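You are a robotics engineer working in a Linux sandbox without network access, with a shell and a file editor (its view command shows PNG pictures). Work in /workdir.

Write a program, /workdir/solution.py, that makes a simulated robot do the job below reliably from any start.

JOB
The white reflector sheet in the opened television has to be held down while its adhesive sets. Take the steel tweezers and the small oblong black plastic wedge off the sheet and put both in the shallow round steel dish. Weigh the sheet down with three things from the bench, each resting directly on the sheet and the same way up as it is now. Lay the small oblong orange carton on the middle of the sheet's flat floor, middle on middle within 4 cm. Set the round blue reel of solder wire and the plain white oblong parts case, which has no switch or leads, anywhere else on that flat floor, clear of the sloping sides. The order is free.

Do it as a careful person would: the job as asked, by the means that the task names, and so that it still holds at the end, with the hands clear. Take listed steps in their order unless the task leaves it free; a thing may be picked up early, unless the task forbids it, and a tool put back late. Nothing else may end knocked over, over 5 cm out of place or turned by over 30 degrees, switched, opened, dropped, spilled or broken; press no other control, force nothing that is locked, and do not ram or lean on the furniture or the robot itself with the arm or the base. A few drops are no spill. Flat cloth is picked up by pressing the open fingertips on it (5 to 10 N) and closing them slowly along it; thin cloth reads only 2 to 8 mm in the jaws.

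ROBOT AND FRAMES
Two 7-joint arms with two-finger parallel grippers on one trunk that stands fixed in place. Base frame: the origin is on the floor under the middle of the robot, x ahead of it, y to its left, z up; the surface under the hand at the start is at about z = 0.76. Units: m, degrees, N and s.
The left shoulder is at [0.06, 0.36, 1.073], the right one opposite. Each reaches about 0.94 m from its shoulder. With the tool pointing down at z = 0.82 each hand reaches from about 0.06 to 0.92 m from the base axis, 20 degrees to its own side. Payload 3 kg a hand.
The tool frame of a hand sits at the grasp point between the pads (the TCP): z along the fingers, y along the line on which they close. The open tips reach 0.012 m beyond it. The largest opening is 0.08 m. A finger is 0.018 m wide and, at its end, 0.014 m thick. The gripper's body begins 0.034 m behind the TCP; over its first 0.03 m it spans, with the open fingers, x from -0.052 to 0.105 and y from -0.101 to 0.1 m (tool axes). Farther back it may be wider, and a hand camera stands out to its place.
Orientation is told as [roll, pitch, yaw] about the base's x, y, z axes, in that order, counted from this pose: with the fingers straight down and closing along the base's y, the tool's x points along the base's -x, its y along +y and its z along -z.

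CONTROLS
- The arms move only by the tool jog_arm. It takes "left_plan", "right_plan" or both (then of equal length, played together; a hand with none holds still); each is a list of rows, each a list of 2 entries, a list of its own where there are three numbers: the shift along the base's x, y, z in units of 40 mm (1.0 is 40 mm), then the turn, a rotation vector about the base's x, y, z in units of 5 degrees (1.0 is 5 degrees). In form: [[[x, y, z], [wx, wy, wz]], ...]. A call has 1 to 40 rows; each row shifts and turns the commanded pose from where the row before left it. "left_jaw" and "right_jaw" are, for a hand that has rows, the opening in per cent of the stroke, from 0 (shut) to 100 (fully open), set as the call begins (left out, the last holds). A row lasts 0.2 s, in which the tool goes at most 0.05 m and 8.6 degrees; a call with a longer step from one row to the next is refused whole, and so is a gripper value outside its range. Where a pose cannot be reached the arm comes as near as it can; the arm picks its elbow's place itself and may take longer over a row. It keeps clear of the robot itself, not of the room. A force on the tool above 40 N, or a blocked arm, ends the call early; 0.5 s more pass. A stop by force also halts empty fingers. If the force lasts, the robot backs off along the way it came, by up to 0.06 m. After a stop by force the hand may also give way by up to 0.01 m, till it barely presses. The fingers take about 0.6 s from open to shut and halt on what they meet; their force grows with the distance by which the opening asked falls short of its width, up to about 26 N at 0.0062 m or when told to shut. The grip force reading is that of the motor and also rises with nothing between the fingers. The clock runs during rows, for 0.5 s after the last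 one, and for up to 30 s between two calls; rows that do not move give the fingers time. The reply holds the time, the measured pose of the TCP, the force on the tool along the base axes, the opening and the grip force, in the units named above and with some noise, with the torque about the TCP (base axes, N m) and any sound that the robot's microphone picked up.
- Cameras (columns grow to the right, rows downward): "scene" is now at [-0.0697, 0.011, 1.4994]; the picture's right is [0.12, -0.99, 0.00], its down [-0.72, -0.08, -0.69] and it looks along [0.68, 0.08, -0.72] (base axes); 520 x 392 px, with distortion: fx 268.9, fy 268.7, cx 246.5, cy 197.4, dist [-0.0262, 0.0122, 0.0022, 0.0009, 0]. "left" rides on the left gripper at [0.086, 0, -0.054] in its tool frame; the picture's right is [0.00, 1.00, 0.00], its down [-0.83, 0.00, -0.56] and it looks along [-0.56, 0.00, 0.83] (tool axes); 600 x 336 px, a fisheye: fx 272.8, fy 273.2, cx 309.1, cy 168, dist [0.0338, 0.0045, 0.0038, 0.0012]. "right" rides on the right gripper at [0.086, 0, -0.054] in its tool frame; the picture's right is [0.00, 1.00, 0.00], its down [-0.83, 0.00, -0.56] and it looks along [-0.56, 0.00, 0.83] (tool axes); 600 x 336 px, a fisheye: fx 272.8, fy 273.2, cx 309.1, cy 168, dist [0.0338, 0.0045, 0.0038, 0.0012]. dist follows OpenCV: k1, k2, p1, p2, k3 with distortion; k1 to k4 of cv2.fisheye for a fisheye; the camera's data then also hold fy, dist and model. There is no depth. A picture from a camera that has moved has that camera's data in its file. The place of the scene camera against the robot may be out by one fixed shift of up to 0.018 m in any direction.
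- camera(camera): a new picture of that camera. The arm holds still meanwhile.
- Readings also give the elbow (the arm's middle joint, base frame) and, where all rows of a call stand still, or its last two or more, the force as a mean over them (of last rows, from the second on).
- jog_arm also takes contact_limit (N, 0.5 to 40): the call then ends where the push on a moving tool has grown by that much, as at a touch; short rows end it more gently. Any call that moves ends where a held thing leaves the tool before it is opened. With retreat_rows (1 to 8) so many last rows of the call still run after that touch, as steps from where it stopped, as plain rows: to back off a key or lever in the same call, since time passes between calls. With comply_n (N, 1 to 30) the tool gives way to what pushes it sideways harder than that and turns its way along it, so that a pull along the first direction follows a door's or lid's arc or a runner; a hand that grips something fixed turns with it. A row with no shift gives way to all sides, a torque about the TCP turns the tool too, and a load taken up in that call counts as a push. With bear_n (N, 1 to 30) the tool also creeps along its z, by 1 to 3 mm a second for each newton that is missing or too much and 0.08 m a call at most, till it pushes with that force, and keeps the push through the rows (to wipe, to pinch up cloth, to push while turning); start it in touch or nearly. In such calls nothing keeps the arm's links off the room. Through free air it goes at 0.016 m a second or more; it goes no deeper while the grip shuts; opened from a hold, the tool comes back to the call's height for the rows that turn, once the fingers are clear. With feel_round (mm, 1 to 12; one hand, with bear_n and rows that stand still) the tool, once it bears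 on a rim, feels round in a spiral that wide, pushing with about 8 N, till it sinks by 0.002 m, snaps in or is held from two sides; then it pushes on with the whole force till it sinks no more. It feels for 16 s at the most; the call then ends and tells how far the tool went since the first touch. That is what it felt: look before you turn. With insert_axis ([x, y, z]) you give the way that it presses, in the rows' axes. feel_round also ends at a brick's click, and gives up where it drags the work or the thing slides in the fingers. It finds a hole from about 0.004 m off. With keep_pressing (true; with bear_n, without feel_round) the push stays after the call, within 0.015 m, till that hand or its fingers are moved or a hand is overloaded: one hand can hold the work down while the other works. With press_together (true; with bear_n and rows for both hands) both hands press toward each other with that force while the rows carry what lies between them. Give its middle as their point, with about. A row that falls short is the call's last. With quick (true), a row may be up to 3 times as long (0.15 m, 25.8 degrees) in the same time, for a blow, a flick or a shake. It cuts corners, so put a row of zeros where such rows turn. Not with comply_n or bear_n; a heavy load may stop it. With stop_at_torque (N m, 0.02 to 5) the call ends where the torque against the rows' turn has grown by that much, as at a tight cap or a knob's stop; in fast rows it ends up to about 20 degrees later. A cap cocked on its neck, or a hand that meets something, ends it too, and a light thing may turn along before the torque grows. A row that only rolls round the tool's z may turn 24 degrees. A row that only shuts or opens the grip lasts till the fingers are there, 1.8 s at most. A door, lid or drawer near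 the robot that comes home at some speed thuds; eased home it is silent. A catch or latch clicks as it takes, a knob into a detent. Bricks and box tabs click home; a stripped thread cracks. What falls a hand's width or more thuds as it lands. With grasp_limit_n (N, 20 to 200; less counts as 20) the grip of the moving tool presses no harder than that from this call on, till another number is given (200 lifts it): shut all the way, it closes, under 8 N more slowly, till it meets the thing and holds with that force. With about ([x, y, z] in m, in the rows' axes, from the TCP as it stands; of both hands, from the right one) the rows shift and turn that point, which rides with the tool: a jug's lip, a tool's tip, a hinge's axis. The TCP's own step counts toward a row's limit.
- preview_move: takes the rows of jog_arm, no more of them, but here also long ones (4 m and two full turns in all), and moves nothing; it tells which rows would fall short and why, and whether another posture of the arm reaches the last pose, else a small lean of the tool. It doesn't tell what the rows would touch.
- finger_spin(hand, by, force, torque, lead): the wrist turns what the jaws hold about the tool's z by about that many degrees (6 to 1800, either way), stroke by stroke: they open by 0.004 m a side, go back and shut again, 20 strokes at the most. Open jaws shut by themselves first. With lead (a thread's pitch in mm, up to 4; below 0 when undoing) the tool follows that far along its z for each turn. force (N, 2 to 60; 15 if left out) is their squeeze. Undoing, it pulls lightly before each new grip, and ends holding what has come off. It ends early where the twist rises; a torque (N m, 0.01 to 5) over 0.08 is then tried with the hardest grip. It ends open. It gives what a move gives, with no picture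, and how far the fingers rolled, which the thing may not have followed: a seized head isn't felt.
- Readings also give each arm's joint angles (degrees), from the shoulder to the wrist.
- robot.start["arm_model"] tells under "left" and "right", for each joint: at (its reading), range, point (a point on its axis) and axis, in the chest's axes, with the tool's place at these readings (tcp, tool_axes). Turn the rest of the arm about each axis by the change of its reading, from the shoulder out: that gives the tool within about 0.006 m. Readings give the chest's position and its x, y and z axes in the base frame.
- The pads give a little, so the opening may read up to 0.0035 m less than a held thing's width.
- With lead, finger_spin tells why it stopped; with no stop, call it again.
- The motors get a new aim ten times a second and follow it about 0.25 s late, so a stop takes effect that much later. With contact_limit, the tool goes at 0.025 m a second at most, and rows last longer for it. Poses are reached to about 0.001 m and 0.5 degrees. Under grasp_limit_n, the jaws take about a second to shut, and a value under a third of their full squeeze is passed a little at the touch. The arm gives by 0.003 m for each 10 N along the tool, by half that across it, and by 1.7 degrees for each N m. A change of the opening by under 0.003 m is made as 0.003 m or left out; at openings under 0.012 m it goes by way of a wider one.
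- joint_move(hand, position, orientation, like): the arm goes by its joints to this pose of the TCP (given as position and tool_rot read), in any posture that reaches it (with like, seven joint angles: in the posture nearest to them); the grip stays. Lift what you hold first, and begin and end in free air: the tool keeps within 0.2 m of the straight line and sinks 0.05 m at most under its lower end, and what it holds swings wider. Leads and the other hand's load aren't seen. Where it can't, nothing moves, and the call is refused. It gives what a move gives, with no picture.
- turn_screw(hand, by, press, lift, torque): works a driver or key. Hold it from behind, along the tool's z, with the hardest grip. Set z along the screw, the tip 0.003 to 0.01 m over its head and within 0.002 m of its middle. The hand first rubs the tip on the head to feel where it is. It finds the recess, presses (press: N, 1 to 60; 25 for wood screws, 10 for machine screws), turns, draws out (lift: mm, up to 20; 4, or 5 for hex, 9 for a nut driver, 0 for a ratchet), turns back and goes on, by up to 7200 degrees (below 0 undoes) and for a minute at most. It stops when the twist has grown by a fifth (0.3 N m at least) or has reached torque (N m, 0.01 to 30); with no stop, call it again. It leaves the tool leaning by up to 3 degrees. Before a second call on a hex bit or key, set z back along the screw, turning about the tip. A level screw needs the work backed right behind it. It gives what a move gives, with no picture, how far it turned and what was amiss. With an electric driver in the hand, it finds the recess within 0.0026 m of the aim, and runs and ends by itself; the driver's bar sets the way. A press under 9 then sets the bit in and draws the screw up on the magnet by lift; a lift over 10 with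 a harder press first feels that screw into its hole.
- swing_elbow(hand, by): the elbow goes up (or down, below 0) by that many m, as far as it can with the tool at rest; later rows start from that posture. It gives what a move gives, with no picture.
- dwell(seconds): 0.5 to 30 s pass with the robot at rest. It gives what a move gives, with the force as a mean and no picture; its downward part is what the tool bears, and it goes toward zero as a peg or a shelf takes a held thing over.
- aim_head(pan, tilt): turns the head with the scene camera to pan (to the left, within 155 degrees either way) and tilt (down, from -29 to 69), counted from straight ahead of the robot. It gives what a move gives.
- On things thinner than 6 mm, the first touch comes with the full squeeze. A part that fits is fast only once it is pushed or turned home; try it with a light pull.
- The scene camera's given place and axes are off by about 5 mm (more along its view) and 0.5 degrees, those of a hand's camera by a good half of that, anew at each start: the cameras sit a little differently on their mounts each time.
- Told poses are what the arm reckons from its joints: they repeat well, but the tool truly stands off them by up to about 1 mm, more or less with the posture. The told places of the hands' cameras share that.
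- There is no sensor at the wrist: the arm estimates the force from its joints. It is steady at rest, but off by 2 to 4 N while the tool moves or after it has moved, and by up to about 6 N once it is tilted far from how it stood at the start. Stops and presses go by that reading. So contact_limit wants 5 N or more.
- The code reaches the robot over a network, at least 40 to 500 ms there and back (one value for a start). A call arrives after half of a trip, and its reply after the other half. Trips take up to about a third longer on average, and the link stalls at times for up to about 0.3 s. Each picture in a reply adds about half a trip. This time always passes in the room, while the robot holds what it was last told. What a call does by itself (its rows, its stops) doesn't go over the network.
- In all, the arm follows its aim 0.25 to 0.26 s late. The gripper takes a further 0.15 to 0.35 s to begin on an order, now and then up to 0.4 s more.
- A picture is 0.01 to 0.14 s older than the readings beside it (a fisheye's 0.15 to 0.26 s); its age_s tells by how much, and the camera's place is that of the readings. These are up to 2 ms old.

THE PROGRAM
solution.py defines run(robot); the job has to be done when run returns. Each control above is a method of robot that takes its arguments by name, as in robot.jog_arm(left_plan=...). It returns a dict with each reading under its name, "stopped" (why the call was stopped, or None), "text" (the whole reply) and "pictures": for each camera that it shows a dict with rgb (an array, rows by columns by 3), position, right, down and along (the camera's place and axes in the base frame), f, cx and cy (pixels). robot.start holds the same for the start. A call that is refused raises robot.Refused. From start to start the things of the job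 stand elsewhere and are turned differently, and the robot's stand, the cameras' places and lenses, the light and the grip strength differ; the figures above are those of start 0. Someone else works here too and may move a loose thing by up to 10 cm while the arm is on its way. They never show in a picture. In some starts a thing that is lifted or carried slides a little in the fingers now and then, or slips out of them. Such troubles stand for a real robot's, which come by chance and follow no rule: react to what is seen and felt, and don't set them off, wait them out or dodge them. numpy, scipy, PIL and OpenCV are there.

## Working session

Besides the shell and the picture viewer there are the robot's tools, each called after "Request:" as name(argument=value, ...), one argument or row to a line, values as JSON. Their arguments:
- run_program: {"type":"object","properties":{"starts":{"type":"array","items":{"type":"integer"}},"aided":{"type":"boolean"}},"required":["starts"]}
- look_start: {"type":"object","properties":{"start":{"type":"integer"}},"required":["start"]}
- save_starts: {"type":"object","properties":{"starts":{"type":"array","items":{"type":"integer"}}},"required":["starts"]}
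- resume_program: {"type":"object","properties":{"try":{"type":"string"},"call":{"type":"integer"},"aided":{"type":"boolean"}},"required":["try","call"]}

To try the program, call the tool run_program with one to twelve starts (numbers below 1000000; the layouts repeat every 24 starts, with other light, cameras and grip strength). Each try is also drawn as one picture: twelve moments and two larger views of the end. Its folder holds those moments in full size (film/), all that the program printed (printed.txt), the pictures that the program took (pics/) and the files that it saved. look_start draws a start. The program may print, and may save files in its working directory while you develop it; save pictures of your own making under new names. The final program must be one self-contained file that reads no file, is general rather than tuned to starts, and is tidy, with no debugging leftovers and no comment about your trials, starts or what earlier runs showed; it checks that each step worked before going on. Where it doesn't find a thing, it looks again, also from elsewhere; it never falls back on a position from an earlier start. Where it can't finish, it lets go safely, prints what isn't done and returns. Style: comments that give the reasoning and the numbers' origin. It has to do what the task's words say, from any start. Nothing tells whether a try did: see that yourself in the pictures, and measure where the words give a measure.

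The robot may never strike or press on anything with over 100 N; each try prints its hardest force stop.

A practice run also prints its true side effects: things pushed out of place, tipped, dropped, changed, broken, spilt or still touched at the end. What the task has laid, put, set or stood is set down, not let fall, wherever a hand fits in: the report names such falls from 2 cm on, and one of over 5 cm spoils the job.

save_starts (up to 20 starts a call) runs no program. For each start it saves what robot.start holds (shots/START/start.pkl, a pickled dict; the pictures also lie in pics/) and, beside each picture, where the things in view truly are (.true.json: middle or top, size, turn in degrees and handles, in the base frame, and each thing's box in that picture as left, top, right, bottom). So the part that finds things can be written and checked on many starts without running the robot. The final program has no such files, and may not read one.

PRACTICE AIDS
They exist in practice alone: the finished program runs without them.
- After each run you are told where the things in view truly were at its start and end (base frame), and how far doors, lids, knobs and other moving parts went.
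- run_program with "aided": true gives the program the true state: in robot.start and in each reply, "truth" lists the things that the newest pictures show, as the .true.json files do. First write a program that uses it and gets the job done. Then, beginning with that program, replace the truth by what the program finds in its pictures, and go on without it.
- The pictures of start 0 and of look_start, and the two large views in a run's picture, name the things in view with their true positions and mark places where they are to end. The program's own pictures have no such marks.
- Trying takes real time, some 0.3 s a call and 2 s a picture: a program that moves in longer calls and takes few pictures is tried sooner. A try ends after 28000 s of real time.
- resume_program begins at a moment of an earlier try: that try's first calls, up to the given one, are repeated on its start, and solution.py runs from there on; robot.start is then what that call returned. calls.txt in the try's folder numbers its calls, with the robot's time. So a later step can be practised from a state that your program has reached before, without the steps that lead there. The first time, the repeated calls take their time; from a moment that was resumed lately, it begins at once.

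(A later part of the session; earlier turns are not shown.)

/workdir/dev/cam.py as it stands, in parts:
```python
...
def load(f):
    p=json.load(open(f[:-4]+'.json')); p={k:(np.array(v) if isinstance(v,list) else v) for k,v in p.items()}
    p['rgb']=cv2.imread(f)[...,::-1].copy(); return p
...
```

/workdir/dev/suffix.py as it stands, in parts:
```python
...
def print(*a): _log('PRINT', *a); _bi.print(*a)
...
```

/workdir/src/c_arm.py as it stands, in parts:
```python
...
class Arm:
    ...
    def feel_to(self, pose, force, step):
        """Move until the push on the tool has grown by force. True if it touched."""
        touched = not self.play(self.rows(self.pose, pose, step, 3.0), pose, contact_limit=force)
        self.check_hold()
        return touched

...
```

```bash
                if not self.update(self.snap(arm), DISH, 0.20):
                    del bench.at[DISH]      # the thing is parked on the floor meanwhile
            elif norm(bench.at[DISH].xy - before) < 0.02:
                for fresh in berths(bench, arm, thing, grip, blocked):
                    if abs(fresh.pose.yaw - berth.pose.yaw) < 15 and bench.gap(DISH, fresh.place.xy) < 0:
                        return fresh
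        raise Trouble(f"no place for the {thing.name} is in reach")

    def put(self, arm, thing, grip):
        blocked = []
        for _ in range(3):
            berth = self.carry(arm, thing, grip, blocked)
            arm.move(berth.pose.at(CARRY_Z - 0.015))
            early = arm.touch_down(berth.pose.at(berth.pose.z + berth.short), 0.0 if berth.short else 0.005)
            # A thing that slid in the fingers touches a little early. From 0.015
            # on, it stands on something else: every box and the rim are higher.
            if early < 0.015:
                arm.nudge(0.0008)
                arm.held = None
                arm.set_jaws(release_opening(thing))
                self.bench.at[thing] = berth.place
                arm.rise()
                return
            arm.rise()
            if thing in WEIGHTS:
                blocked.append(berth.place.xy)
        raise Trouble(f"something is in the way of the {thing.name}")

    def confirm(self, arm, thing):
        """Look at what the hand has just set down."""
        arm.move(Pose(arm.pose.xy, CARRY_Z + 0.02, arm.pose.yaw), OPEN)
        picture = self.snap(arm)
        if self.bench.in_dish(thing):
            self.update(picture, DISH, 0.03)
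        if not self.update(picture, thing, 0.05):
            self.search(thing)

    def let_go(self, arm):
        """Set down whatever the hand holds, right where it is, and lift the hand clear."""
        if arm.held:
            thing, arm.held = arm.held, None
            arm.feel_to(arm.pose.at(BENCH_Z + TIP), 7, 0.003)
            arm.set_jaws(release_opening(thing))
            self.bench.at[thing] = Place(arm.pose.xy, arm.pose.yaw)
        arm.rise()

    def settle(self, thing):
        """Move one thing until a look shows it where it belongs."""
        for _ in range(4):
            if self.bench.is_done(thing):
                return
            try:
                try:
                    if thing in SMALL and DISH not in self.bench.at:
                        self.search(DISH)
                    arm, grip = self.approach(thing)
                    self.pick(arm, thing, grip)
                    self.put(arm, thing, grip)
                    self.confirm(arm, thing)
                except Slipped as slip:
                    print(f"Note: {slip}.")
                    self.bench.at[thing] = Place(slip.xy)
                    self.search(thing)
            except (Trouble, self.robot.Refused) as trouble:
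                print(f"Note: {trouble}.")
                for arm in self.arms:
                    self.let_go(arm)

    def inspect(self):
        """Look at everything once more: later steps, or someone else, may have shifted it."""
        bench = self.bench
        for group in ((DISH,) + SMALL, (REEL,), (CARTON,), (CASE,)):
            known = [thing for thing in group if thing in bench.at]
            if known:
                picture = self.view_from_above(bench.at[known[0]].xy, 0.90)[1]
            for thing in known:
                if not self.update(picture, thing, 0.05):
                    try:
                        self.search(thing)
                    except Trouble as trouble:
                        print(f"Note: {trouble}.")

    def undone(self):
        return [t for t in SMALL + WEIGHTS if not (self.bench and self.bench.is_done(t))]

    def work(self):
        picture = self.find_television()
        self.survey(SMALL + WEIGHTS + (DISH,), [picture])
        for _ in range(3):
            # The sheet is cleared first, so that no weight comes to lie on a small thing.
            for thing in SMALL + (REEL, CARTON, CASE):
                self.settle(thing)
            self.inspect()
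            if not self.undone():
                return

    def withdraw(self):
        for arm in self.arms:
            try:
                self.let_go(arm)
                arm.park()
            except (Trouble, self.robot.Refused) as trouble:
                print(f"Note: {trouble}.")


def run(robot):
    job = Job(robot)
    try:
        job.work()
    except (Trouble, robot.Refused) as trouble:
        print(f"Stopped: {trouble}.")
    job.withdraw()
    undone = job.undone()
    if undone:
        print("Not done, or not seen in its place: " + ", ".join(thing.name for thing in undone) + ".")
    else:
        print("Done: tweezers and wedge are in the dish; carton, reel and case rest on the sheet.")
E
cat > src/colours.py <<'E'
# How much a pixel looks like each material, 0 to 1. The channels come scaled so
# that the sheet reads 1, which takes out the light's and the camera's cast.

def orange(r, g, b):
    # Carton: g/r 0.48, b/r 0.30. Wood has g/r 0.7; in red cloth and plastic b exceeds g.
    return ramp(g / r, 0.68, 0.60) * ramp((g - b) / r, 0.0, 0.06) * ramp(r, 0.30, 0.45)


def blue(r, g, b):
    # Flange: r/b 0.25 at b 0.8. The blanket's blue stripes stay under b 0.35.
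    return ramp(r / b, 0.70, 0.55) * ramp(b, 0.33, 0.48)


def white(r, g, b):
    return ramp(g, 0.45, 0.62) * ramp(np.abs(r - b) / g, 0.30, 0.18)


def steel(r, g, b):
    # Grey of any brightness, as it mirrors the room. The olive cloth has b/r 0.75.
    return ramp(b / r, 0.82, 0.92) * ramp(b / r, 1.7, 1.45) * ramp(g, 0.12, 0.20)


def blued_steel(r, g, b):
    # The tweezers: b/g 1.2. A tester probe of their size lies nearby, but is black.
    return ramp(b / g, 1.02, 1.09) * ramp(b / g, 1.6, 1.4) * ramp(g, 0.17, 0.26)


def black(r, g, b):
    return ramp(np.maximum(r, b), 0.50, 0.32) * ramp(np.abs(r - b), 0.09, 0.05)
E
cat > src/b_vision.py <<'E'


# --------------------------------------------------------------------- seeing

class Picture:
    """One camera picture, with its lens and its colours scaled to white."""

    def __init__(self, data, white=None):
        self.data = data
        self.position = np.asarray(data["position"], float)
        self.axes = np.array([data["right"], data["down"], data["along"]], float)
        rgb = np.asarray(data["rgb"], np.float32)
        if white is None:       # sheet or diffuser plate fill the brightest sixth of such a view
            grey = rgb.sum(axis=2)
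            white = np.median(rgb[grey >= np.percentile(grey, 84)], axis=0)
        self.white = white
        self.rgb = np.maximum(rgb / white, 0.01).astype(np.float32)
        self.valid = np.ones(rgb.shape[:2], np.uint8)

    def project(self, points):
        """Column and row of base-frame points, by OpenCV's two lens models."""
        x, y, z = np.moveaxis((points - self.position) @ self.axes.T, -1, 0)
        k = self.data["dist"]
        if self.data["model"] == "fisheye":
            off_axis = np.hypot(x, y) + 1e-9
            angle = np.arctan2(off_axis, z)
            scale = angle * np.polyval([k[3], k[2], k[1], k[0], 1], angle ** 2) / off_axis
            u, v = x * scale, y * scale
        else:
            x, y = x / np.maximum(z, 0.01), y / np.maximum(z, 0.01)
            r2 = np.minimum(x * x + y * y, 3.0)     # the polynomial holds only within the picture
            scale = np.polyval([k[4], k[1], k[0], 1], r2)
            u = x * scale + 2 * k[2] * x * y + k[3] * (r2 + 2 * x * x)
            v = y * scale + 2 * k[3] * x * y + k[2] * (r2 + 2 * y * y)
        return np.stack([self.data["cx"] + self.data["f"] * u,
                         self.data["cy"] + self.data["fy"] * v], axis=-1).astype(np.float32)

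    def hide_hand(self, pose, opening):
        """Mark the fingers, the gripper's body and the fisheye's dark corners as no evidence."""
        rows, columns = np.indices(self.valid.shape)
        self.valid[np.hypot(columns - self.data["cx"], rows - self.data["cy"]) > 1.08 * self.data["f"]] = 0
        half = opening / 2
        boxes = [((-0.03, 0.028), (-0.105, 0.105), (-0.05, -0.032))]
        for side in (-1, 1):    # each finger's pad and shank, 0.003 oversize
            boxes.append(((-0.012, 0.012), (side * (half - 0.004), side * (half + 0.018)), (-0.012, 0.015)))
            boxes.append(((-0.013, 0.014), (side * (half + 0.002), side * (half + 0.031)), (-0.04, -0.006)))
        for box in boxes:
            corners = self.project(pose.to_base(list(product(*box))))
            cv2.fillConvexPoly(self.valid, cv2.convexHull(corners.round().astype(np.int32)), 0)

    def aim(self, z):
        """Where the camera's axis meets the level z."""
        return (self.position + self.axes[2] * (z - self.position[2]) / self.axes[2, 2])[:2]

    def sample(self, xy, z):
        """Colour at a 2-D array of points, and whether the picture shows each."""
        pixels = self.project(np.dstack([xy, np.broadcast_to(z, xy.shape[:2])]))
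        return (cv2.remap(self.rgb, pixels, None, cv2.INTER_LINEAR, borderMode=cv2.BORDER_REPLICATE),
                cv2.remap(self.valid, pixels, None, cv2.INTER_NEAREST).astype(np.float32))


def grid(centre, half, cell):
    """A square of points round centre; rows run along the base's x, columns along its y."""
    steps = np.arange(-round(half / cell), round(half / cell) + 1) * cell
    return np.dstack(np.meshgrid(centre[0] + steps, centre[1] + steps, indexing="ij"))


def edge_points(outline, piece, count):
    """The outline cut into pieces: count points on each, and each piece's outward normal."""
    points, normals = [], []
    for a, b in zip(outline, np.roll(outline, -1, axis=0)):
        pieces = int(np.ceil(norm(b - a) / piece))
        parts = (np.arange(pieces * count) + 0.5) / (pieces * count)
        points += list((a + np.outer(parts, b - a)).reshape(pieces, count, 2))
        normals += [unit(bearing(b - a) - 90)] * pieces
    return np.array(points), np.array(normals)


def placed(local, poses):
    """Local points (n, 2) for each of the poses (m, 3: x, y, yaw), as (m, n, 2)."""
    cos, sin = unit(poses[:, 2:])
    return np.dstack([poses[:, :1] + cos * local[:, 0] - sin * local[:, 1],
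                      poses[:, 1:2] + sin * local[:, 0] + cos * local[:, 1]])


def climb(score, place, shift, turn, rounds):
    """Refine a place on ever finer 5 x 5 x 5 grids; score rates an array of poses."""
    best = np.append(place.xy, place.yaw)
    steps = np.array(list(product(range(-2, 3), range(-2, 3), range(-2, 3) if turn else [0])))
    for level in range(rounds):
        poses = best + steps * [shift, shift, turn] * 0.6 ** level
        scores = score(poses)
        best = poses[scores.argmax()]
    return Place(best[:2], float(best[2]), float(scores.max()))


def sheet_scores(picture, poses, depths):
    """The share of the sheet's outline that is white within and black without.

    The frame reads under 0.2 of the sheet; the wood round the diffuser plate,
    which is as large and as white, reads about 0.6 in red.
    """
    points, normals = edge_points(oblong(*2 * SHEET_HALF), 0.03, 1)
    total = 0
    for depth in depths:
        inner, seen_in = picture.sample(placed(points[:, 0] - depth * normals, poses), SHEET_EDGE_Z)
        outer, seen_out = picture.sample(placed(points[:, 0] + depth * normals, poses), SHEET_EDGE_Z)
        light, dark = inner.min(axis=2), outer.max(axis=2)
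        total += (ramp(light, 0.3, 0.5) * ramp(dark / light, 0.6, 0.3) * seen_in * seen_out).mean(axis=1)
    return total / len(depths)


def fit_sheet(picture, guess):
    place = climb(lambda poses: sheet_scores(picture, poses, (0.008, 0.02, 0.04)), guess, 0.015, 2.0, 3)
    place = climb(lambda poses: sheet_scores(picture, poses, (0.003, 0.006, 0.01)), place, 0.004, 0.6, 4)
    return place if place.score > 0.3 else None     # an arm may hide half of it


def find_sheet(picture):
    """Try the sheet everywhere on the bench, then refine the best few."""
    poses = np.array(list(product(np.arange(0.25, 0.9, 0.03), np.arange(-0.7, 0.7, 0.03), range(0, 180, 10))))
    scores = np.concatenate([sheet_scores(picture, part, (0.025,)) for part in np.array_split(poses, 10)])
    fits = [fit_sheet(picture, Place(pose[:2], pose[2])) for pose in poses[np.argsort(-scores)[:6]]]
    return max(filter(None, fits), key=lambda place: place.score, default=None)


def find_thing(picture, thing, xy, radius, ground):
    return None
E
cat > dev/suffix.py <<'E'


# ---- DEV ONLY
import pickle as _pk, time as _tm, builtins as _bi, traceback as _tb
_f = open('log.txt', 'w'); _T = {}; _calls = []; _pics = []; _now = [0]
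_N = {WEDGE: 'black plastic wedge', TWEEZERS: 'steel tweezers', CARTON: 'orange carton', REEL: 'reel of solder wire', CASE: 'white parts case', DISH: 'steel screw dish'}
def _log(*a): _f.write(f'{_now[0]:6.1f} ' + ' '.join(map(str, a)) + '\n'); _f.flush()
def print(*a): _log('PRINT', *a); _bi.print(*a)
class _Rob:
    def __init__(s, r): s.r = r; s.start = r.start; s.Refused = r.Refused; s.note(r.start)
    def note(s, rep):
        _now[0] = rep.get('time', _now[0]); tr = rep.get('truth')
        if tr:
            for t in (tr['things'] if isinstance(tr, dict) else tr): _T[t['name']] = dict(t, t=_now[0])
    def __getattr__(s, n):
        def f(**k):
            try: rep = getattr(s.r, n)(**k)
            except s.Refused as e: _log('REFUSED', n, e); raise
            s.note(rep)
            if n == 'jog_arm':
                h = 'left' if 'left_plan' in k else 'right'
                _log('  jog', h, len(k[h + '_plan']), {a: round(b, 1) for a, b in k.items() if 'plan' not in a}, rep[h + '_position'], rep[h + '_tool_rot'], 'F', rep[h + '_ft_force'], 'w', rep[h + '_width'], 'q', [round(q) for q in rep[h + '_joint angles']], rep['stopped'] or '', [l for l in rep['text'].split('\n') if 'sound' in l or 'heard' in l] or '')
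            if n == 'preview_move' and 'every row' not in rep['text']: _log('  PREVIEW', rep['text'])
            return rep
        return f
_find = find_thing
def find_thing(picture, thing, xy, radius, ground, *a, **k):
    t0 = _tm.process_time(); p = _find(picture, thing, xy, radius, ground, *a, **k); dt = _tm.process_time() - t0
    if not hasattr(picture, 'idx'):
        picture.idx = len(_pics); picture.truth = dict(_T); _pics.append(dict(data=picture.data, white=picture.white, valid=picture.valid, truth=dict(_T)))
    t = picture.truth.get(_N[thing])
    flat = hasattr(ground, '__self__')
    plane = None if flat else [float(ground(np.array(q, float))) for q in ([0, 0], [1, 0], [0, 1])]
    _calls.append(dict(pic=picture.idx, thing=_N[thing], xy=xy, radius=radius, plane=plane, sheet=(_job[0].bench.sheet.xy, _job[0].bench.sheet.yaw), got=p and (p.xy, p.yaw, p.score)))
    msg = 'none' if p is None else f'{p.xy.round(4)} {p.yaw:.0f} s={p.score:.2f}'
    if t and p: msg += f' err={((p.xy - t["centre"][:2]) * 1000).round(1)}'
    _log('FIND', thing.name, 'pic', picture.idx, 'r', radius, msg, 'true', t and (t['centre'], t['yaw'], t['tilt']), f'{dt:.1f}s')
    if USE_TRUTH and t:
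        return Place(np.array(t['centre'][:2]), t['yaw'] if thing.period else 0., 1.) if norm(np.array(t['centre'][:2]) - xy) < radius else None
    return p
_job = []
def _wrap(n):
    g = getattr(Job, n)
    def f(s, *a, **k):
        if not _job: _job.append(s)
        _log(n.upper(), *[getattr(x, 'name', getattr(x, 'side', '')) for x in a]); r = g(s, *a, **k)
        if n in ('carry',): _log('   ->', r)
        if n == 'approach' and r: _log('   ->', r[0].side, r[1])
        if n == 'find_television': _log('   -> SHEET', s.bench.sheet, s.bench.floor.xy, _T.get('backlight pan of the television'))
        return r
    setattr(Job, n, f)
for _n in ('find_television', 'survey', 'search', 'draw_nearer', 'approach', 'pick', 'carry', 'put', 'confirm', 'inspect', 'withdraw'): _wrap(_n)
_run = run
def run(robot):
    try: _run(_Rob(robot))
    except Exception: _log(_tb.format_exc()); raise
    finally:
        for p in _pics:
            p['data'] = dict(p['data']); p['data']['rgb'] = cv2.imencode('.png', np.asarray(p['data']['rgb']))[1]; p['valid'] = cv2.imencode('.png', p['valid'])[1]
        _pk.dump(dict(pics=_pics, calls=_calls), open('finds.pkl', 'wb'))
E
cat > build.py <<'E'
import sys,glob
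s=''.join(open(f).read() for f in sorted(glob.glob('src/[a-z]_*.py'))).replace('#COLOURS\n',open('src/colours.py').read())
open('dev/sol.py','w').write(s)
mode=sys.argv[1] if len(sys.argv)>1 else 'final'
if mode=='lib': sys.exit()
if mode!='final': s+=f'\nUSE_TRUTH={mode=="truth"}\n'+open('dev/suffix.py').read()
for extra in sys.argv[2:]: s+=open(extra).read()
open('solution.py','w').write(s)
E
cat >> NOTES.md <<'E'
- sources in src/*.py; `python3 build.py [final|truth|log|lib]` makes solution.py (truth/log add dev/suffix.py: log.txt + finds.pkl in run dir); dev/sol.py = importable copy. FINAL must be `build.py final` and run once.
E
python3 build.py truth; cat > /tmp/t.py <<'E'
import sys,pickle,time; sys.path.insert(0,'dev')
from sol import *
from list import truth
for s in range(40):
    d=pickle.load(open(f'shots/{s}/start.pkl','rb')); t0=time.time()
    p=find_sheet(Picture(d['pictures']['scene'])); T=truth(s)
    print(s,p and (((p.xy-T['white reflector sheet']['centre'][:2])*1000).round().tolist(),round(p.yaw,1),round(p.score,2)),round(time.time()-t0,1),end=' | ')
    if s<24:
        class R: start=d
        arms=[Arm(R,'left'),Arm(R,'right')]; b=Bench(Place(np.array(T['white reflector sheet']['centre'][:2]),90))
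        N = {WEDGE: 'black plastic wedge', TWEEZERS: 'steel tweezers', REEL: 'reel of solder wire', CARTON: 'orange carton', CASE: 'white parts case', DISH: 'steel screw dish'}
        for k,n in N.items(): b.at[k]=Place(np.array(T[n]['centre'][:2]),T[n]['yaw'])
        for k in list(N)[:5]:
            w=transfers(b,arms,k)
            if not w: print('far',end='; '); continue
            a,g,be=w[0]; print(a.side[0],round(g.pose.yaw),round(be.pose.yaw),f'{g.cost:.1f} {be.cost:.1f}',round(be.short*1000),end='; '); b.at[k]=be.place
        print(round(time.time()-t0,1))
E
python3 /tmp/t.py
```

```text
0 ([-4.0, 4.0], 90.5, 0.61) 0.6 | l -94 -100 0.0 0.0 0; l -4 -100 0.1 0.4 0; r 70 90 0.0 0.1 0; far; l -44 -90 0.1 0.3 0; 4.5
1 ([-6.0, -7.0], 91.0, 0.54) 0.7 | l -90 -90 0.0 0.0 0; l -4 -10 0.1 0.2 0; l -88 -90 0.0 0.1 0; l -51 -90 1.2 0.2 0; l -48 -90 0.1 0.3 0; 5.2
2 ([-20.0, 2.0], 90.6, 0.51) 0.6 | l -83 -90 0.0 0.1 0; l -184 -180 0.2 0.1 0; r 67 90 0.0 0.1 0; r 165 90 0.2 0.2 0; l -169 -90 0.5 0.4 0; 5.4
3 ([1.0, 6.0], 89.8, 0.67) 0.6 | r 93 90 0.0 0.1 0; r -4 0 0.1 0.1 0; r 6 0 0.0 0.2 0; far; r 97 90 1.1 0.1 0; 4.2
4 ([4.0, -8.0], 89.9, 0.59) 0.6 | r 89 90 0.0 0.0 0; l -4 -90 0.1 0.3 0; r 81 90 0.0 0.1 0; far; l -96 -90 1.2 0.2 0; 4.6
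5 ([-15.0, 1.0], 89.8, 0.65) 0.6 | r 89 90 0.0 0.0 0; l -4 -90 0.1 0.4 0; r 68 90 0.0 0.1 0; r 10 90 1.0 0.2 0; l -174 -90 3.8 0.4 0; 4.9
6 ([2.0, 1.0], 89.2, 0.68) 0.6 | r 90 90 0.0 0.0 0; l -4 -90 0.1 0.4 0; r 82 90 0.0 0.1 0; r 131 90 0.5 0.1 0; l -20 -90 0.2 0.4 0; 5.3
7 ([-6.0, -4.0], 89.3, 0.77) 0.6 | l -91 -90 0.0 0.0 0; l -4 -10 0.1 0.2 0; r 65 90 0.0 0.1 0; far; l -82 -90 0.0 0.2 0; 4.2
8 ([-2.0, -5.0], 89.9, 0.55) 0.6 | r 90 90 0.0 0.0 0; r 176 90 0.1 0.4 0; l -90 -90 0.0 0.1 0; l -18 -90 0.1 0.3 0; l -79 -90 1.2 0.2 0; 5.0
9 ([-9.0, -5.0], 90.6, 0.69) 0.5 | l -88 -90 0.0 0.0 0; l -4 -10 0.1 0.2 0; l -94 -90 0.0 0.1 0; far; l -116 -90 0.0 0.2 0; 4.5
10 ([-6.0, 2.0], 89.7, 0.7) 0.6 | l -81 -80 0.0 0.0 0; l -4 -10 0.1 0.2 0; l -95 -90 0.0 0.1 0; l -9 -90 0.1 0.3 0; l -38 -90 0.1 0.3 0; 5.3
11 ([-1.0, 10.0], 90.1, 0.65) 0.7 | r 90 90 0.0 0.0 0; r 176 90 0.1 0.4 0; r 80 90 0.0 0.1 0; far; l -37 -90 1.3 0.3 0; 5.0
12 ([-10.0, -3.0], 90.1, 0.58) 0.6 | l -91 -90 0.0 0.0 0; l -4 -10 0.1 0.2 0; l -93 -90 0.2 0.1 0; r 72 90 3.7 0.1 0; l -124 -90 0.0 0.3 0; 5.6
13 ([8.0, 2.0], 89.8, 0.7) 0.7 | l -90 -90 0.0 0.0 0; r 176 90 0.1 0.4 0; r 69 90 0.0 0.1 0; far; l -156 -90 0.1 0.3 0; 4.5
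14 ([-8.0, 8.0], 90.0, 0.66) 0.7 | r 89 90 0.0 0.0 0; r 176 90 0.1 0.4 0; r 79 90 0.0 0.1 0; l -35 -90 0.0 0.2 0; l -73 -90 0.1 0.2 0; 5.2
15 ([-13.0, 10.0], 89.9, 0.71) 0.7 | l -91 -90 0.0 0.0 0; l -4 -10 0.1 0.2 0; r 82 90 0.0 0.1 0; far; l -101 -90 0.0 0.2 0; 4.9
16 ([-2.0, -6.0], 89.9, 0.62) 0.7 | r 93 90 0.0 0.1 0; r 176 90 0.1 0.4 0; l -97 -90 0.9 0.1 0; l -135 -90 0.9 0.2 0; l -145 -90 0.1 0.3 0; 5.2
17 ([1.0, 6.0], 89.8, 0.68) 0.7 | l -91 -90 0.0 0.0 0; l -4 -10 0.1 0.2 0; r 67 90 0.0 0.1 0; l -18 -90 0.9 0.2 0; l -27 -90 1.8 0.3 0; 5.1
18 ([-4.0, 11.0], 90.1, 0.65) 0.7 | r 90 90 0.0 0.0 0; r 176 90 0.1 0.4 0; r 74 90 0.0 0.1 0; r 82 90 1.2 0.0 0; l -54 -90 1.3 0.3 0; 5.1
19 ([-2.0, 1.0], 90.0, 0.66) 0.6 | l -87 -90 0.0 0.0 0; l -4 -10 0.1 0.2 0; r 69 90 0.0 0.1 0; far; l -37 -90 1.3 0.3 0; 4.6
20 ([5.0, 4.0], 89.9, 0.64) 0.7 | l -87 -90 0.0 0.0 0; l -4 -10 0.1 0.2 0; r 72 90 0.0 0.1 0; far; l -122 -90 0.0 0.3 0; 4.8
21 ([2.0, 7.0], 90.0, 0.68) 0.5 | l -86 -90 0.0 0.0 0; l -4 -10 0.1 0.2 0; r 73 90 0.0 0.1 0; far; l -92 -90 1.7 0.2 0; 4.2
22 ([-14.0, -5.0], 90.2, 0.6) 0.6 | l -91 -90 0.0 0.0 0; l -4 -10 0.1 0.2 0; r 66 90 0.0 0.1 0; far; l -120 -90 0.0 0.3 0; 4.6
23 ([-7.0, 5.0], 90.1, 0.74) 0.6 | l -91 -90 0.0 0.0 0; l -4 -10 0.1 0.2 0; r 78 90 0.0 0.1 0; far; l -26 -90 0.1 0.3 0; 4.5
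24 ([-13.0, -11.0], 90.0, 0.67) 0.6 | 25 ([-15.0, -10.0], 90.6, 0.49) 0.6 | 26 ([-2.0, -2.0], 90.6, 0.64) 0.6 | 27 ([-12.0, -5.0], 89.6, 0.72) 0.6 | 28 ([-11.0, -14.0], 89.8, 0.64) 0.5 | 29 ([-14.0, 3.0], 89.9, 0.73) 0.6 | 30 ([12.0, -1.0], 89.7, 0.5) 0.6 | 31 ([-15.0, -12.0], 89.6, 0.67) 0.6 | 32 ([-15.0, -12.0], 90.0, 0.55) 0.6 | 33 ([-16.0, -7.0], 89.5, 0.74) 0.5 | 34 ([-13.0, 7.0], 90.0, 0.61) 0.6 | 35 ([12.0, -2.0], 90.2, 0.53) 0.6 | 36 ([2.0, -7.0], 90.3, 0.56) 0.6 | 37 ([-10.0, 2.0], 89.1, 0.78) 0.6 | 38 ([1.0, -7.0], 90.1, 0.69) 0.6 | 39 ([7.0, 0.0], 89.3, 0.77) 0.6 | 
```

Request:
run_program(
  starts=[0,2,11],
  aided=true,
)

```text
start 0: the program ran to its end; ended at 436 s after 274 calls; force stops 0; side effects: none; picture: runs/007_start0/film.png
truly, at the start (base frame, m): steel tweezers middle [0.389, 0.192, 0.773], turned -4.0 degrees; steel screw dish middle [0.456, -0.195, 0.774], turned 179.0 degrees; black plastic wedge middle [0.398, 0.081, 0.777], turned -94.0 degrees; orange carton middle [0.908, 0.144, 0.775], turned -81.0 degrees; backlight pan of the television top [0.395, 0.3, 0.773], turned -90.0 degrees; white parts case middle [0.325, -0.223, 0.777], turned 136.0 degrees; reel of solder wire middle [0.468, -0.344, 0.773], turned -35.0 degrees; black lead of the LED tester middle [0.591, 0.279, 0.764]; red lead of the LED tester middle [0.581, 0.294, 0.764]; heart pattern blanket middle [0.585, 0.193, 0.761], its own corners [[0.21, 0.683, 0.761], [0.21, -0.265, 0.761], [0.96, -0.265, 0.761], [0.96, 0.532, 0.761]], 100% lying open; black stand foot of the television middle [0.664, 0.429, 0.768], turned -164.0 degrees; black probe of the LED tester middle [0.58, -0.173, 0.766], turned -98.0 degrees; red probe of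 the LED tester middle [0.55, -0.173, 0.766], turned -98.0 degrees; white reflector sheet middle [0.401, 0.299, 0.782], its own corners [[0.201, 0.648, 0.809], [0.201, -0.048, 0.809], [0.602, -0.048, 0.808], [0.602, 0.648, 0.808]], 100% lying open; opened television middle [0.4, 0.298, 0.788], turned -90.0 degrees; sprung leg of the steel tweezers middle [0.388, 0.192, 0.776], turned to 3.4 degrees (shut 0.0, open 4.0)
truly, at the end (base frame, m): steel tweezers middle [0.448, -0.216, 0.781], turned -115.0 degrees; steel screw dish middle [0.456, -0.196, 0.774], turned -180.0 degrees; black plastic wedge middle [0.445, -0.194, 0.77], turned -100.0 degrees; orange carton middle [0.389, 0.299, 0.785], turned -90.0 degrees; backlight pan of the television top [0.395, 0.3, 0.773], turned -90.0 degrees; white parts case middle [0.388, 0.119, 0.786], turned 90.0 degrees; reel of solder wire middle [0.406, -0.326, 0.773], turned -30.0 degrees; red lead of the multimeter middle [0.389, 0.689, 0.758]; black lead of the multimeter middle [0.349, 0.688, 0.746]; white diffuser plate middle [0.585, -0.595, 0.761], turned 0.0 degrees; LED strip tester middle [0.682, 0.633, 0.78], turned -92.0 degrees; range dial of the multimeter middle [0.691, 0.83, 0.809], turned to -0.0 degrees (shut -180.0, open 180.0); black stand foot of the television middle [0.664, 0.429, 0.768], turned -164.0 degrees; white reflector sheet middle [0.402, 0.299, 0.782], its own corners [[0.201, 0.648, 0.809], [0.202, -0.048, 0.808], [0.602, -0.048, 0.809], [0.602, 0.648, 0.808]], 100% lying open; opened television middle [0.4, 0.298, 0.788], turned -90.0 degrees
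truly, parts that move: sprung leg of the steel tweezers turns from 0 (shut) to 4 (open) degrees: 3.4 at the start, 3.2 to 3.6 on the way, 3.4 at the end; red rocker switch of the LED tester turns from -12 (shut) to 12 (open) degrees: -12 at the start, -12 to -12 on the way, -12 at the end; range dial of the multimeter turns from -180 (shut) to 180 (open) degrees: -0 at the start, -0 to -0 on the way, -0 at the end; top drawer of the chest slides from 0 (shut) to 380 (open) mm: 0 at the start, 0 to 0 on the way, 0 at the end
Note: the fingers met something on their way down to the reel of solder wire.
Note: the fingers did not shut on the reel of solder wire.
Note: the fingers did not shut on the reel of solder wire.
Note: the fingers did not shut on the reel of solder wire.
Note: the fingers did not shut on the reel of solder wire.
Note: the fingers did not shut on the reel of solder wire.
Note: the fingers did not shut on the reel of solder wire.
Note: the fingers did not shut on the reel of solder wire.
Note: the fingers did not shut on the reel of solder wire.
Note: the fingers did not shut on the reel of solder wire.
Note: the fingers did not shut on the reel of solder wire.
Note: the fingers did not shut on the reel of solder wire.
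Not done, or not seen in its place: reel of solder wire.

start 2: the program ran to its end; ended at 463 s after 256 calls; force stops 1, the hardest at 40 N; side effects: none; picture: runs/007_start2/film.png
truly, at the start (base frame, m): steel tweezers middle [0.389, 0.142, 0.773], turned -4.0 degrees; steel screw dish middle [0.259, -0.295, 0.774], turned 178.0 degrees; black plastic wedge middle [0.398, 0.03, 0.777], turned -83.0 degrees; orange carton middle [0.702, -0.032, 0.775], turned 165.0 degrees; backlight pan of the television top [0.395, 0.25, 0.773], turned -90.0 degrees; white parts case middle [0.457, -0.289, 0.777], turned -169.0 degrees; reel of solder wire middle [0.414, -0.403, 0.773], turned 22.0 degrees; black lead of the LED tester middle [0.591, 0.229, 0.764]; red lead of the LED tester middle [0.581, 0.244, 0.764]; heart pattern blanket middle [0.585, 0.143, 0.761], its own corners [[0.21, 0.633, 0.761], [0.21, -0.315, 0.761], [0.96, -0.315, 0.761], [0.96, 0.482, 0.761]], 100% lying open; red probe of the LED tester middle [0.55, -0.223, 0.766], turned -98.0 degrees; black probe of the LED tester middle [0.58, -0.223, 0.766], turned -98.0 degrees; black stand foot of the television middle [0.664, 0.379, 0.768], turned -164.0 degrees; white reflector sheet middle [0.401, 0.249, 0.782], its own corners [[0.201, 0.598, 0.809], [0.201, -0.098, 0.809], [0.602, -0.098, 0.808], [0.602, 0.598, 0.808]], 100% lying open; opened television middle [0.4, 0.248, 0.788], turned -90.0 degrees; sprung leg of the steel tweezers middle [0.388, 0.142, 0.776], turned to 3.4 degrees (shut 0.0, open 4.0)
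truly, at the end (base frame, m): steel tweezers middle [0.28, -0.288, 0.781], turned 12.0 degrees; steel screw dish middle [0.258, -0.293, 0.774], turned 180.0 degrees; black plastic wedge middle [0.268, -0.295, 0.77], turned -88.0 degrees; orange carton middle [0.39, 0.248, 0.785], turned 90.0 degrees; backlight pan of the television top [0.395, 0.25, 0.773], turned -90.0 degrees; white parts case middle [0.391, 0.07, 0.786], turned -91.0 degrees; reel of solder wire middle [0.415, -0.404, 0.773], turned 20.0 degrees; red lead of the multimeter middle [0.389, 0.639, 0.758]; black lead of the multimeter middle [0.349, 0.638, 0.746]; white diffuser plate middle [0.585, -0.645, 0.761], turned 0.0 degrees; LED strip tester middle [0.682, 0.583, 0.78], turned -92.0 degrees; range dial of the multimeter middle [0.691, 0.78, 0.809], turned to -0.0 degrees (shut -180.0, open 180.0)
truly, parts that move: sprung leg of the steel tweezers turns from 0 (shut) to 4 (open) degrees: 3.4 at the start, 3.4 to 3.6 on the way, 3.4 at the end; range dial of the multimeter turns from -180 (shut) to 180 (open) degrees: -0 at the start, -0 to -0 on the way, -0 at the end; red rocker switch of the LED tester turns from -12 (shut) to 12 (open) degrees: -12 at the start, -12 to -12 on the way, -12 at the end; top drawer of the chest slides from 0 (shut) to 380 (open) mm: 0 at the start, 0 to 0 on the way, 0 at the end
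Note: the fingers did not shut on the reel of solder wire.
Note: the fingers did not shut on the reel of solder wire.
Note: the fingers did not shut on the reel of solder wire.
Note: the fingers did not shut on the reel of solder wire.
Note: the fingers did not shut on the reel of solder wire.
Note: the fingers did not shut on the reel of solder wire.
Note: the fingers did not shut on the reel of solder wire.
Note: the fingers did not shut on the reel of solder wire.
Note: the fingers did not shut on the reel of solder wire.
Note: the fingers did not shut on the reel of solder wire.
Note: the fingers did not shut on the reel of solder wire.
Note: the fingers did not shut on the reel of solder wire.
Not done, or not seen in its place: reel of solder wire.

start 11: the program ran to its end; ended at 462 s after 270 calls; force stops 0; side effects: television was pushed out of place; reflector sheet was pushed out of place; solder reel was dropped, not set down; reel of solder wire was let fall 27 cm into its place; picture: runs/007_start11/film.png
truly, at the start (base frame, m): steel tweezers middle [0.439, 0.242, 0.773], turned -4.0 degrees; steel screw dish middle [0.471, -0.104, 0.774], turned -71.0 degrees; black plastic wedge middle [0.448, 0.13, 0.777], turned -90.0 degrees; orange carton middle [0.918, 0.084, 0.775], turned -105.0 degrees; backlight pan of the television top [0.445, 0.35, 0.773], turned -90.0 degrees; white parts case middle [0.297, -0.106, 0.777], turned -37.0 degrees; reel of solder wire middle [0.479, -0.278, 0.773], turned -160.0 degrees; red probe of the LED tester middle [0.6, -0.123, 0.766], turned -98.0 degrees; black probe of the LED tester middle [0.63, -0.123, 0.766], turned -98.0 degrees; white reflector sheet middle [0.451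, 0.349, 0.782], its own corners [[0.251, 0.698, 0.809], [0.251, 0.002, 0.809], [0.652, 0.002, 0.808], [0.652, 0.698, 0.808]], 100% lying open; opened television middle [0.45, 0.348, 0.788], turned -90.0 degrees; sprung leg of the steel tweezers middle [0.438, 0.242, 0.776], turned to 3.4 degrees (shut 0.0, open 4.0); red lead of the LED tester middle [0.631, 0.344, 0.764]; black lead of the LED tester middle [0.641, 0.329, 0.764]; heart pattern blanket middle [0.635, 0.243, 0.761], its own corners [[0.26, 0.733, 0.761], [0.26, -0.215, 0.761], [1.01, -0.215, 0.761], [1.01, 0.582, 0.761]], 100% lying open; black stand foot of the television middle [0.714, 0.479, 0.768], turned -164.0 degrees
truly, at the end (base frame, m): steel tweezers middle [0.469, -0.131, 0.782], turned -100.0 degrees; steel screw dish middle [0.47, -0.102, 0.774], turned -72.0 degrees; black plastic wedge middle [0.459, -0.103, 0.77], turned -90.0 degrees; orange carton middle [0.439, 0.361, 0.785], turned -88.0 degrees; backlight pan of the television top [0.411, 0.39, 0.773], turned -87.0 degrees; white parts case middle [0.44, 0.183, 0.786], turned -90.0 degrees; reel of solder wire middle [0.393, -0.703, 0.774], turned 128.0 degrees; red lead of the multimeter middle [0.431, 0.755, 0.757]; black lead of the multimeter middle [0.394, 0.75, 0.745]; white reflector sheet middle [0.417, 0.389, 0.782], its own corners [[0.202, 0.729, 0.809], [0.232, 0.034, 0.81], [0.632, 0.051, 0.808], [0.603, 0.746, 0.809]], 100% lying open; opened television middle [0.416, 0.389, 0.788], turned -87.0 degrees; white diffuser plate middle [0.635, -0.545, 0.761], turned 0.0 degrees; LED strip tester middle [0.732, 0.683, 0.78], turned -92.0 degrees; red rocker switch of the LED tester middle [0.753, 0.647, 0.779],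 turned to -12.0 degrees (shut -12.0, open 12.0); black stand foot of the television middle [0.713, 0.48, 0.768], turned -164.0 degrees
truly, parts that move: sprung leg of the steel tweezers turns from 0 (shut) to 4 (open) degrees: 3.4 at the start, 3.4 to 3.6 on the way, 3.4 at the end; red rocker switch of the LED tester turns from -12 (shut) to 12 (open) degrees: -12 at the start, -12 to -12 on the way, -12 at the end; top drawer of the chest slides from 0 (shut) to 380 (open) mm: 0 at the start, 0 to 0 on the way, 0 at the end; second drawer of the chest slides from 0 (shut) to 380 (open) mm: 0 at the start, 0 to 0 on the way, 0 at the end; small drawer marked RESISTORS slides from 0 (shut) to 110 (open) mm: 0 at the start, 0 to 0 on the way, 0 at the end; range dial of the multimeter turns from -180 (shut) to 180 (open) degrees: -0 at the start, -0 to -0 on the way, -0 at the end
Note: the fingers did not shut on the reel of solder wire.
Note: the fingers did not shut on the reel of solder wire.
Note: the fingers did not shut on the reel of solder wire.
Note: the fingers did not shut on the reel of solder wire.
Note: no hand can get at the reel of solder wire.
Note: no hand can get at the reel of solder wire.
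Note: no hand can get at the reel of solder wire.
Note: no hand can get at the reel of solder wire.
Note: no hand can get at the reel of solder wire.
Note: no hand can get at the reel of solder wire.
Note: no hand can get at the reel of solder wire.
Note: no hand can get at the reel of solder wire.
Not done, or not seen in its place: reel of solder wire.
```

```bash
cd /workdir; grep -h "PRINT\|PREVIEW\|REFUSED\|SHEET" runs/007*/log.txt | cut -c1-220
```

```text
  12.0    -> SHEET Place(xy=array([0.393   , 0.299136]), yaw=89.9456, score=0.33786407113075256) [0.388      0.29914075] {'name': 'backlight pan of the television', 'top': [0.395, 0.3, 0.773], 'size': [0.56, 0.14], 'yaw'
 119.8 PRINT Note: the fingers met something on their way down to the reel of solder wire.
 135.3 PRINT Note: the fingers did not shut on the reel of solder wire.
 148.1 PRINT Note: the fingers did not shut on the reel of solder wire.
 161.7 PRINT Note: the fingers did not shut on the reel of solder wire.
 292.8 PRINT Note: the fingers did not shut on the reel of solder wire.
 305.6 PRINT Note: the fingers did not shut on the reel of solder wire.
 318.2 PRINT Note: the fingers did not shut on the reel of solder wire.
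 330.8 PRINT Note: the fingers did not shut on the reel of solder wire.
 369.7 PRINT Note: the fingers did not shut on the reel of solder wire.
 382.4 PRINT Note: the fingers did not shut on the reel of solder wire.
 395.2 PRINT Note: the fingers did not shut on the reel of solder wire.
 407.7 PRINT Note: the fingers did not shut on the reel of solder wire.
 435.8 PRINT Not done, or not seen in its place: reel of solder wire.
  10.9    -> SHEET Place(xy=array([0.44424 , 0.362536]), yaw=90.08959999999999, score=0.36929094791412354) [0.43924001 0.36252818] {'name': 'backlight pan of the television', 'top': [0.445, 0.35, 0.773], 'size': [0.56, 0
 123.8 PRINT Note: the fingers did not shut on the reel of solder wire.
 136.9 PRINT Note: the fingers did not shut on the reel of solder wire.
 150.2 PRINT Note: the fingers did not shut on the reel of solder wire.
 163.2 PRINT Note: the fingers did not shut on the reel of solder wire.
 411.9 PRINT Note: no hand can get at the reel of solder wire.
 411.9 PRINT Note: no hand can get at the reel of solder wire.
 411.9 PRINT Note: no hand can get at the reel of solder wire.
 411.9 PRINT Note: no hand can get at the reel of solder wire.
 435.0 PRINT Note: no hand can get at the reel of solder wire.
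 435.0 PRINT Note: no hand can get at the reel of solder wire.
 435.0 PRINT Note: no hand can get at the reel of solder wire.
 435.0 PRINT Note: no hand can get at the reel of solder wire.
 461.9 PRINT Not done, or not seen in its place: reel of solder wire.
  13.0    -> SHEET Place(xy=array([0.394952, 0.249136]), yaw=89.84320000000001, score=0.3110325336456299) [0.38995202 0.24914968] {'name': 'backlight pan of the television', 'top': [0.395, 0.25, 0.773], 'size': [0.56, 0.
 145.2 PRINT Note: the fingers did not shut on the reel of solder wire.
 160.5 PRINT Note: the fingers did not shut on the reel of solder wire.
 175.5 PRINT Note: the fingers did not shut on the reel of solder wire.
 190.7 PRINT Note: the fingers did not shut on the reel of solder wire.
 304.2 PRINT Note: the fingers did not shut on the reel of solder wire.
 319.9 PRINT Note: the fingers did not shut on the reel of solder wire.
 335.6 PRINT Note: the fingers did not shut on the reel of solder wire.
 351.9 PRINT Note: the fingers did not shut on the reel of solder wire.
 392.6 PRINT Note: the fingers did not shut on the reel of solder wire.
 407.4 PRINT Note: the fingers did not shut on the reel of solder wire.
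 422.2 PRINT Note: the fingers did not shut on the reel of solder wire.
 437.6 PRINT Note: the fingers did not shut on the reel of solder wire.
 463.2 PRINT Not done, or not seen in its place: reel of solder wire.
```

```bash
cd /workdir; f(){ awk -v a=$2 -v b=$3 '$1>=a && $1<=b' runs/$1/log.txt | sed 's/contact_limit/lim/; s/array//g' | cut -c1-${4:-190}; echo; }; f 007_start0 110 135; grep -B3 -A3 "above\|40 N\|block" runs/007_start2/log.txt | cut -c1-300 | head -12; echo; f 007_start11 117 126;  f 007_start11 159 171; python3 - <<'E'
import pickle
d=pickle.load(open('runs/007_start11/finds.pkl','rb'))
last=None
for i,p in enumerate(d['pics']):
    t=p['truth']; a=(t['opened television']['centre'],t['reel of solder wire']['centre'])
    if a!=last: print(i,t['opened television']['t'],t['reel of solder wire']['t'],a)
    last=a
E
```

```text
 110.4   jog right 3 {} [0.4497, -0.2168, 0.8597] [0.3, 14.0, 60.2] F [1.2, 0.5, -1.2] w 0.0177 q [31, 6, -8, 146, -12, 40, -28]  
 110.4 CONFIRM right steel tweezers
 112.1   jog right 3 {'right_jaw': 100.0} [0.45, -0.2163, 0.88] [0.0, 0.1, 60.2] F [1.1, 1.3, -2.1] w 0.08 q [29, -1, -8, 153, 0, 28, -40]  
 113.0   jog right 2 {} [0.45, -0.2163, 0.88] [0.0, 0.1, 60.2] F [1.1, 1.4, -2.1] w 0.08 q [29, -1, -8, 153, 0, 28, -40]  
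 113.0 FIND steel dish pic 10 r 0.03 none true ([0.455, -0.195, 0.774], 179.0, 0) 0.0s
 113.0 FIND steel tweezers pic 10 r 0.03 none true ([0.447, -0.221, 0.782], -119.0, 13) 0.0s
 113.0 APPROACH reel of solder wire
 115.2   jog right 5 {'right_jaw': 100.0} [0.4669, -0.3449, 0.8598] [-0.2, 0.2, 74.9] F [0.5, 0.6, -1.0] w 0.08 q [19, 2, -17, 155, 1, 23, -73]  
 116.2   jog right 2 {} [0.4667, -0.3447, 0.8596] [-0.3, 0.3, 74.8] F [0.5, 0.4, -1.1] w 0.08 q [19, 2, -17, 155, 0, 23, -73]  
 116.2 FIND reel of solder wire pic 11 r 0.13 none true ([0.468, -0.344, 0.773], -35.0, 0) 0.0s
 116.2    -> right Grip(pose=Pose(xy=([ 0.468, -0.344]), z=0.778, yaw=60.0, lean=([0., 0.])), opening=0.08, turn=60, height=0.017, cost=0.02125526194755562)
 116.2 PICK right reel of solder wire 
 117.6   jog right 3 {'right_jaw': 100.0} [0.4664, -0.3449, 0.8231] [-0.3, 0.2, 59.9] F [0.6, 0.2, -1.2] w 0.08 q [19, 9, -16, 155, 7, 17, -63]  
 119.8   jog right 11 {'lim': 10} [0.4677, -0.3445, 0.7981] [-0.1, 0.2, 60.0] F [-0.1, 0.5, 0.8] w 0.08 q [17, 14, -12, 153, 12, 13, -66] stopped in row 8 (right hand): the force on the tool
 119.8 PRINT Note: the fingers met something on their way down to the reel of solder wire.
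 120.9   jog right 3 {} [0.467, -0.3444, 0.86] [-0.3, 0.3, 60.0] F [1.5, 0.7, -1.5] w 0.08 q [20, 2, -18, 155, 0, 23, -58]  
 120.9 APPROACH reel of solder wire
 122.6   jog right 3 {'right_jaw': 100.0} [0.4676, -0.3438, 0.8599] [-0.1, -0.2, 75.1] F [1.3, -0.4, -2.0] w 0.08 q [19, 2, -17, 155, 2, 23, -74]  
 123.7   jog right 2 {} [0.4676, -0.3438, 0.8599] [-0.1, -0.2, 74.9] F [1.3, -0.4, -1.9] w 0.08 q [19, 2, -17, 155, 2, 23, -74]  
 123.7 FIND reel of solder wire pic 12 r 0.13 none true ([0.405, -0.326, 0.773], -32.0, 0) 0.0s
 125.9   jog right 3 {'right_jaw': 100.0} [0.4044, -0.3265, 0.8599] [-0.2, -0.2, 74.8] F [1.9, -0.7, 0.4] w 0.08 q [19, -7, -15, 166, -5, 20, -66]  
 126.9   jog right 2 {} [0.4045, -0.3265, 0.8599] [-0.1, -0.2, 74.9] F [1.7, -0.7, 0.6] w 0.08 q [19, -7, -15, 166, -5, 21, -66]  
 126.9 FIND reel of solder wire pic 13 r 0.13 none true ([0.405, -0.326, 0.773], -32.0, 0) 0.0s
 126.9    -> right Grip(pose=Pose(xy=([ 0.405, -0.326]), z=0.778, yaw=60.0, lean=([0., 0.])), opening=0.08, turn=60, height=0.017, cost=0.015613983468639413)
 126.9 PICK right reel of solder wire 
 128.3   jog right 3 {'right_jaw': 100.0} [0.4048, -0.3265, 0.8241] [0.0, 0.2, 60.2] F [-0.7, 0.6, 2.1] w 0.08 q [20, 2, -14, 165, 1, 13, -55]  
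 131.1   jog right 11 {'lim': 10} [0.4044, -0.3265, 0.7782] [0.0, 0.2, 59.8] F [0.7, 1.1, 1.1] w 0.08 q [14, 13, -5, 163, 13, 4, -64]  
 133.3   jog right 5 {'right_jaw': 0.0} [0.4043, -0.3264, 0.7782] [0.0, 0.2, 59.8] F [0.8, 1.1, 1.0] w 0.0398 q [14, 13, -5, 163, 13, 4, -64]  

  88.0 PICK left steel tweezers 
  90.3   jog left 2 {'left_jaw': 37.5} [0.3848, 0.1428, 0.8293] [0.3, 0.0, 176.0] F [1.6, 0.4, 0.4] w 0.0303 q [-23, 10, 51, 157, -23, 18, -134]  
  93.0   jog left 9 {'contact_limit': 10} [0.3851, 0.1424, 0.79] [0.3, 0.0, 176.0] F [0.8, 0.0, -0.6] w 0.0303 q [-10, 18, 34, 154, -42, 15, -120]  
  95.9   jog left 13 {'contact_limit': 5} [0.3851, 0.1421, 0.7847] [-0.1, 0.0, 176.0] F [2.0, 0.1, -0.7] w 0.0204 q [-8, 19, 32, 153, -44, 15, -118] stopped in row 11 (left hand): the force on the tool passed its limit at 40 N (the readings are from after the stop); the commanded pose is now the mea
  97.1   jog left 2 {} [0.3856, 0.1422, 0.7854] [0.0, 0.0, 175.9] F [1.8, -0.6, -0.6] w 0.0296 q [-8, 19, 32, 153, -44, 15, -118]  
  99.4   jog left 5 {'left_jaw': 0.0} [0.3856, 0.1422, 0.7854] [0.0, 0.0, 175.9] F [1.7, -0.5, -0.4] w 0.0088 q [-8, 19, 32, 153, -44, 15, -118]  
 101.0   jog left 4 {} [0.3855, 0.1425, 0.8595] [0.0, 0.0, 175.9] F [0.9, 0.6, -1.4] w 0.0088 q [-30, -1, 65, 158, 2, 23, -152]  

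 119.5   jog right 11 {'lim': 10} [0.4788, -0.2781, 0.7782] [0.0, 0.2, 60.2] F [0.8, -0.5, 1.6] w 0.0799 q [6, 19, 4, 149, -7, 12, -44]  
 121.7   jog right 5 {'right_jaw': 0.0} [0.4789, -0.2782, 0.7783] [0.0, 0.2, 60.2] F [1.2, -0.8, 1.5] w 0.0394 q [6, 19, 4, 149, -7, 12, -44]  
 123.8   jog right 5 {'right_jaw': 100.0} [0.4789, -0.2782, 0.7783] [0.0, 0.2, 60.2] F [1.0, -0.7, 1.4] w 0.0794 q [6, 19, 4, 149, -7, 12, -44]  
 123.8 PRINT Note: the fingers did not shut on the reel of solder wire.
 125.2   jog right 4 {} [0.4784, -0.2786, 0.86] [0.0, 0.2, 60.2] F [-2.0, -0.5, 0.0] w 0.0794 q [3, 4, 8, 152, -2, 25, -48]  
 125.2 APPROACH reel of solder wire

 159.0   jog right 11 {'lim': 10} [0.4788, -0.2786, 0.7785] [0.0, 0.2, 60.2] F [1.1, -1.3, 1.9] w 0.0794 q [5, 19, 4, 149, -7, 12, -44]  
 161.2   jog right 5 {'right_jaw': 0.0} [0.4789, -0.2786, 0.7787] [-0.1, 0.2, 60.2] F [0.5, -0.1, 2.9] w 0.0394 q [5, 19, 4, 149, -7, 12, -44]  
 163.2   jog right 5 {'right_jaw': 100.0} [0.4789, -0.2787, 0.7789] [-0.1, 0.2, 60.2] F [0.7, -0.5, 2.6] w 0.0794 q [6, 19, 4, 149, -8, 12, -44]  
 163.2 PRINT Note: the fingers did not shut on the reel of solder wire.
 164.6   jog right 4 {} [0.4781, -0.2785, 0.8597] [0.0, 0.1, 60.2] F [-1.2, 1.0, -1.6] w 0.0794 q [3, 4, 8, 152, -2, 24, -48]  
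 164.6 APPROACH orange carton
 164.6 DRAW_NEARER orange carton
 167.6   jog right 12 {} [0.427, -0.6184, 1.0798] [0.0, -0.1, -20.1] F [0.0, 0.9, 0.1] w 0.0794 q [-25, -18, -10, 136, -3, 61, -12]  

0 10.9 10.9 ([0.45, 0.348, 0.788], [0.479, -0.278, 0.773])
15 167.6 173.0 ([0.45, 0.348, 0.788], [0.421, -0.637, 1.075])
16 202.9 202.9 ([0.434, 0.367, 0.788], [0.421, -0.637, 1.074])
20 202.9 268.2 ([0.434, 0.367, 0.788], [0.421, -0.637, 1.073])
22 298.6 298.6 ([0.416, 0.389, 0.788], [0.421, -0.637, 1.073])
23 309.3 309.3 ([0.416, 0.389, 0.788], [0.393, -0.703, 0.774])
```

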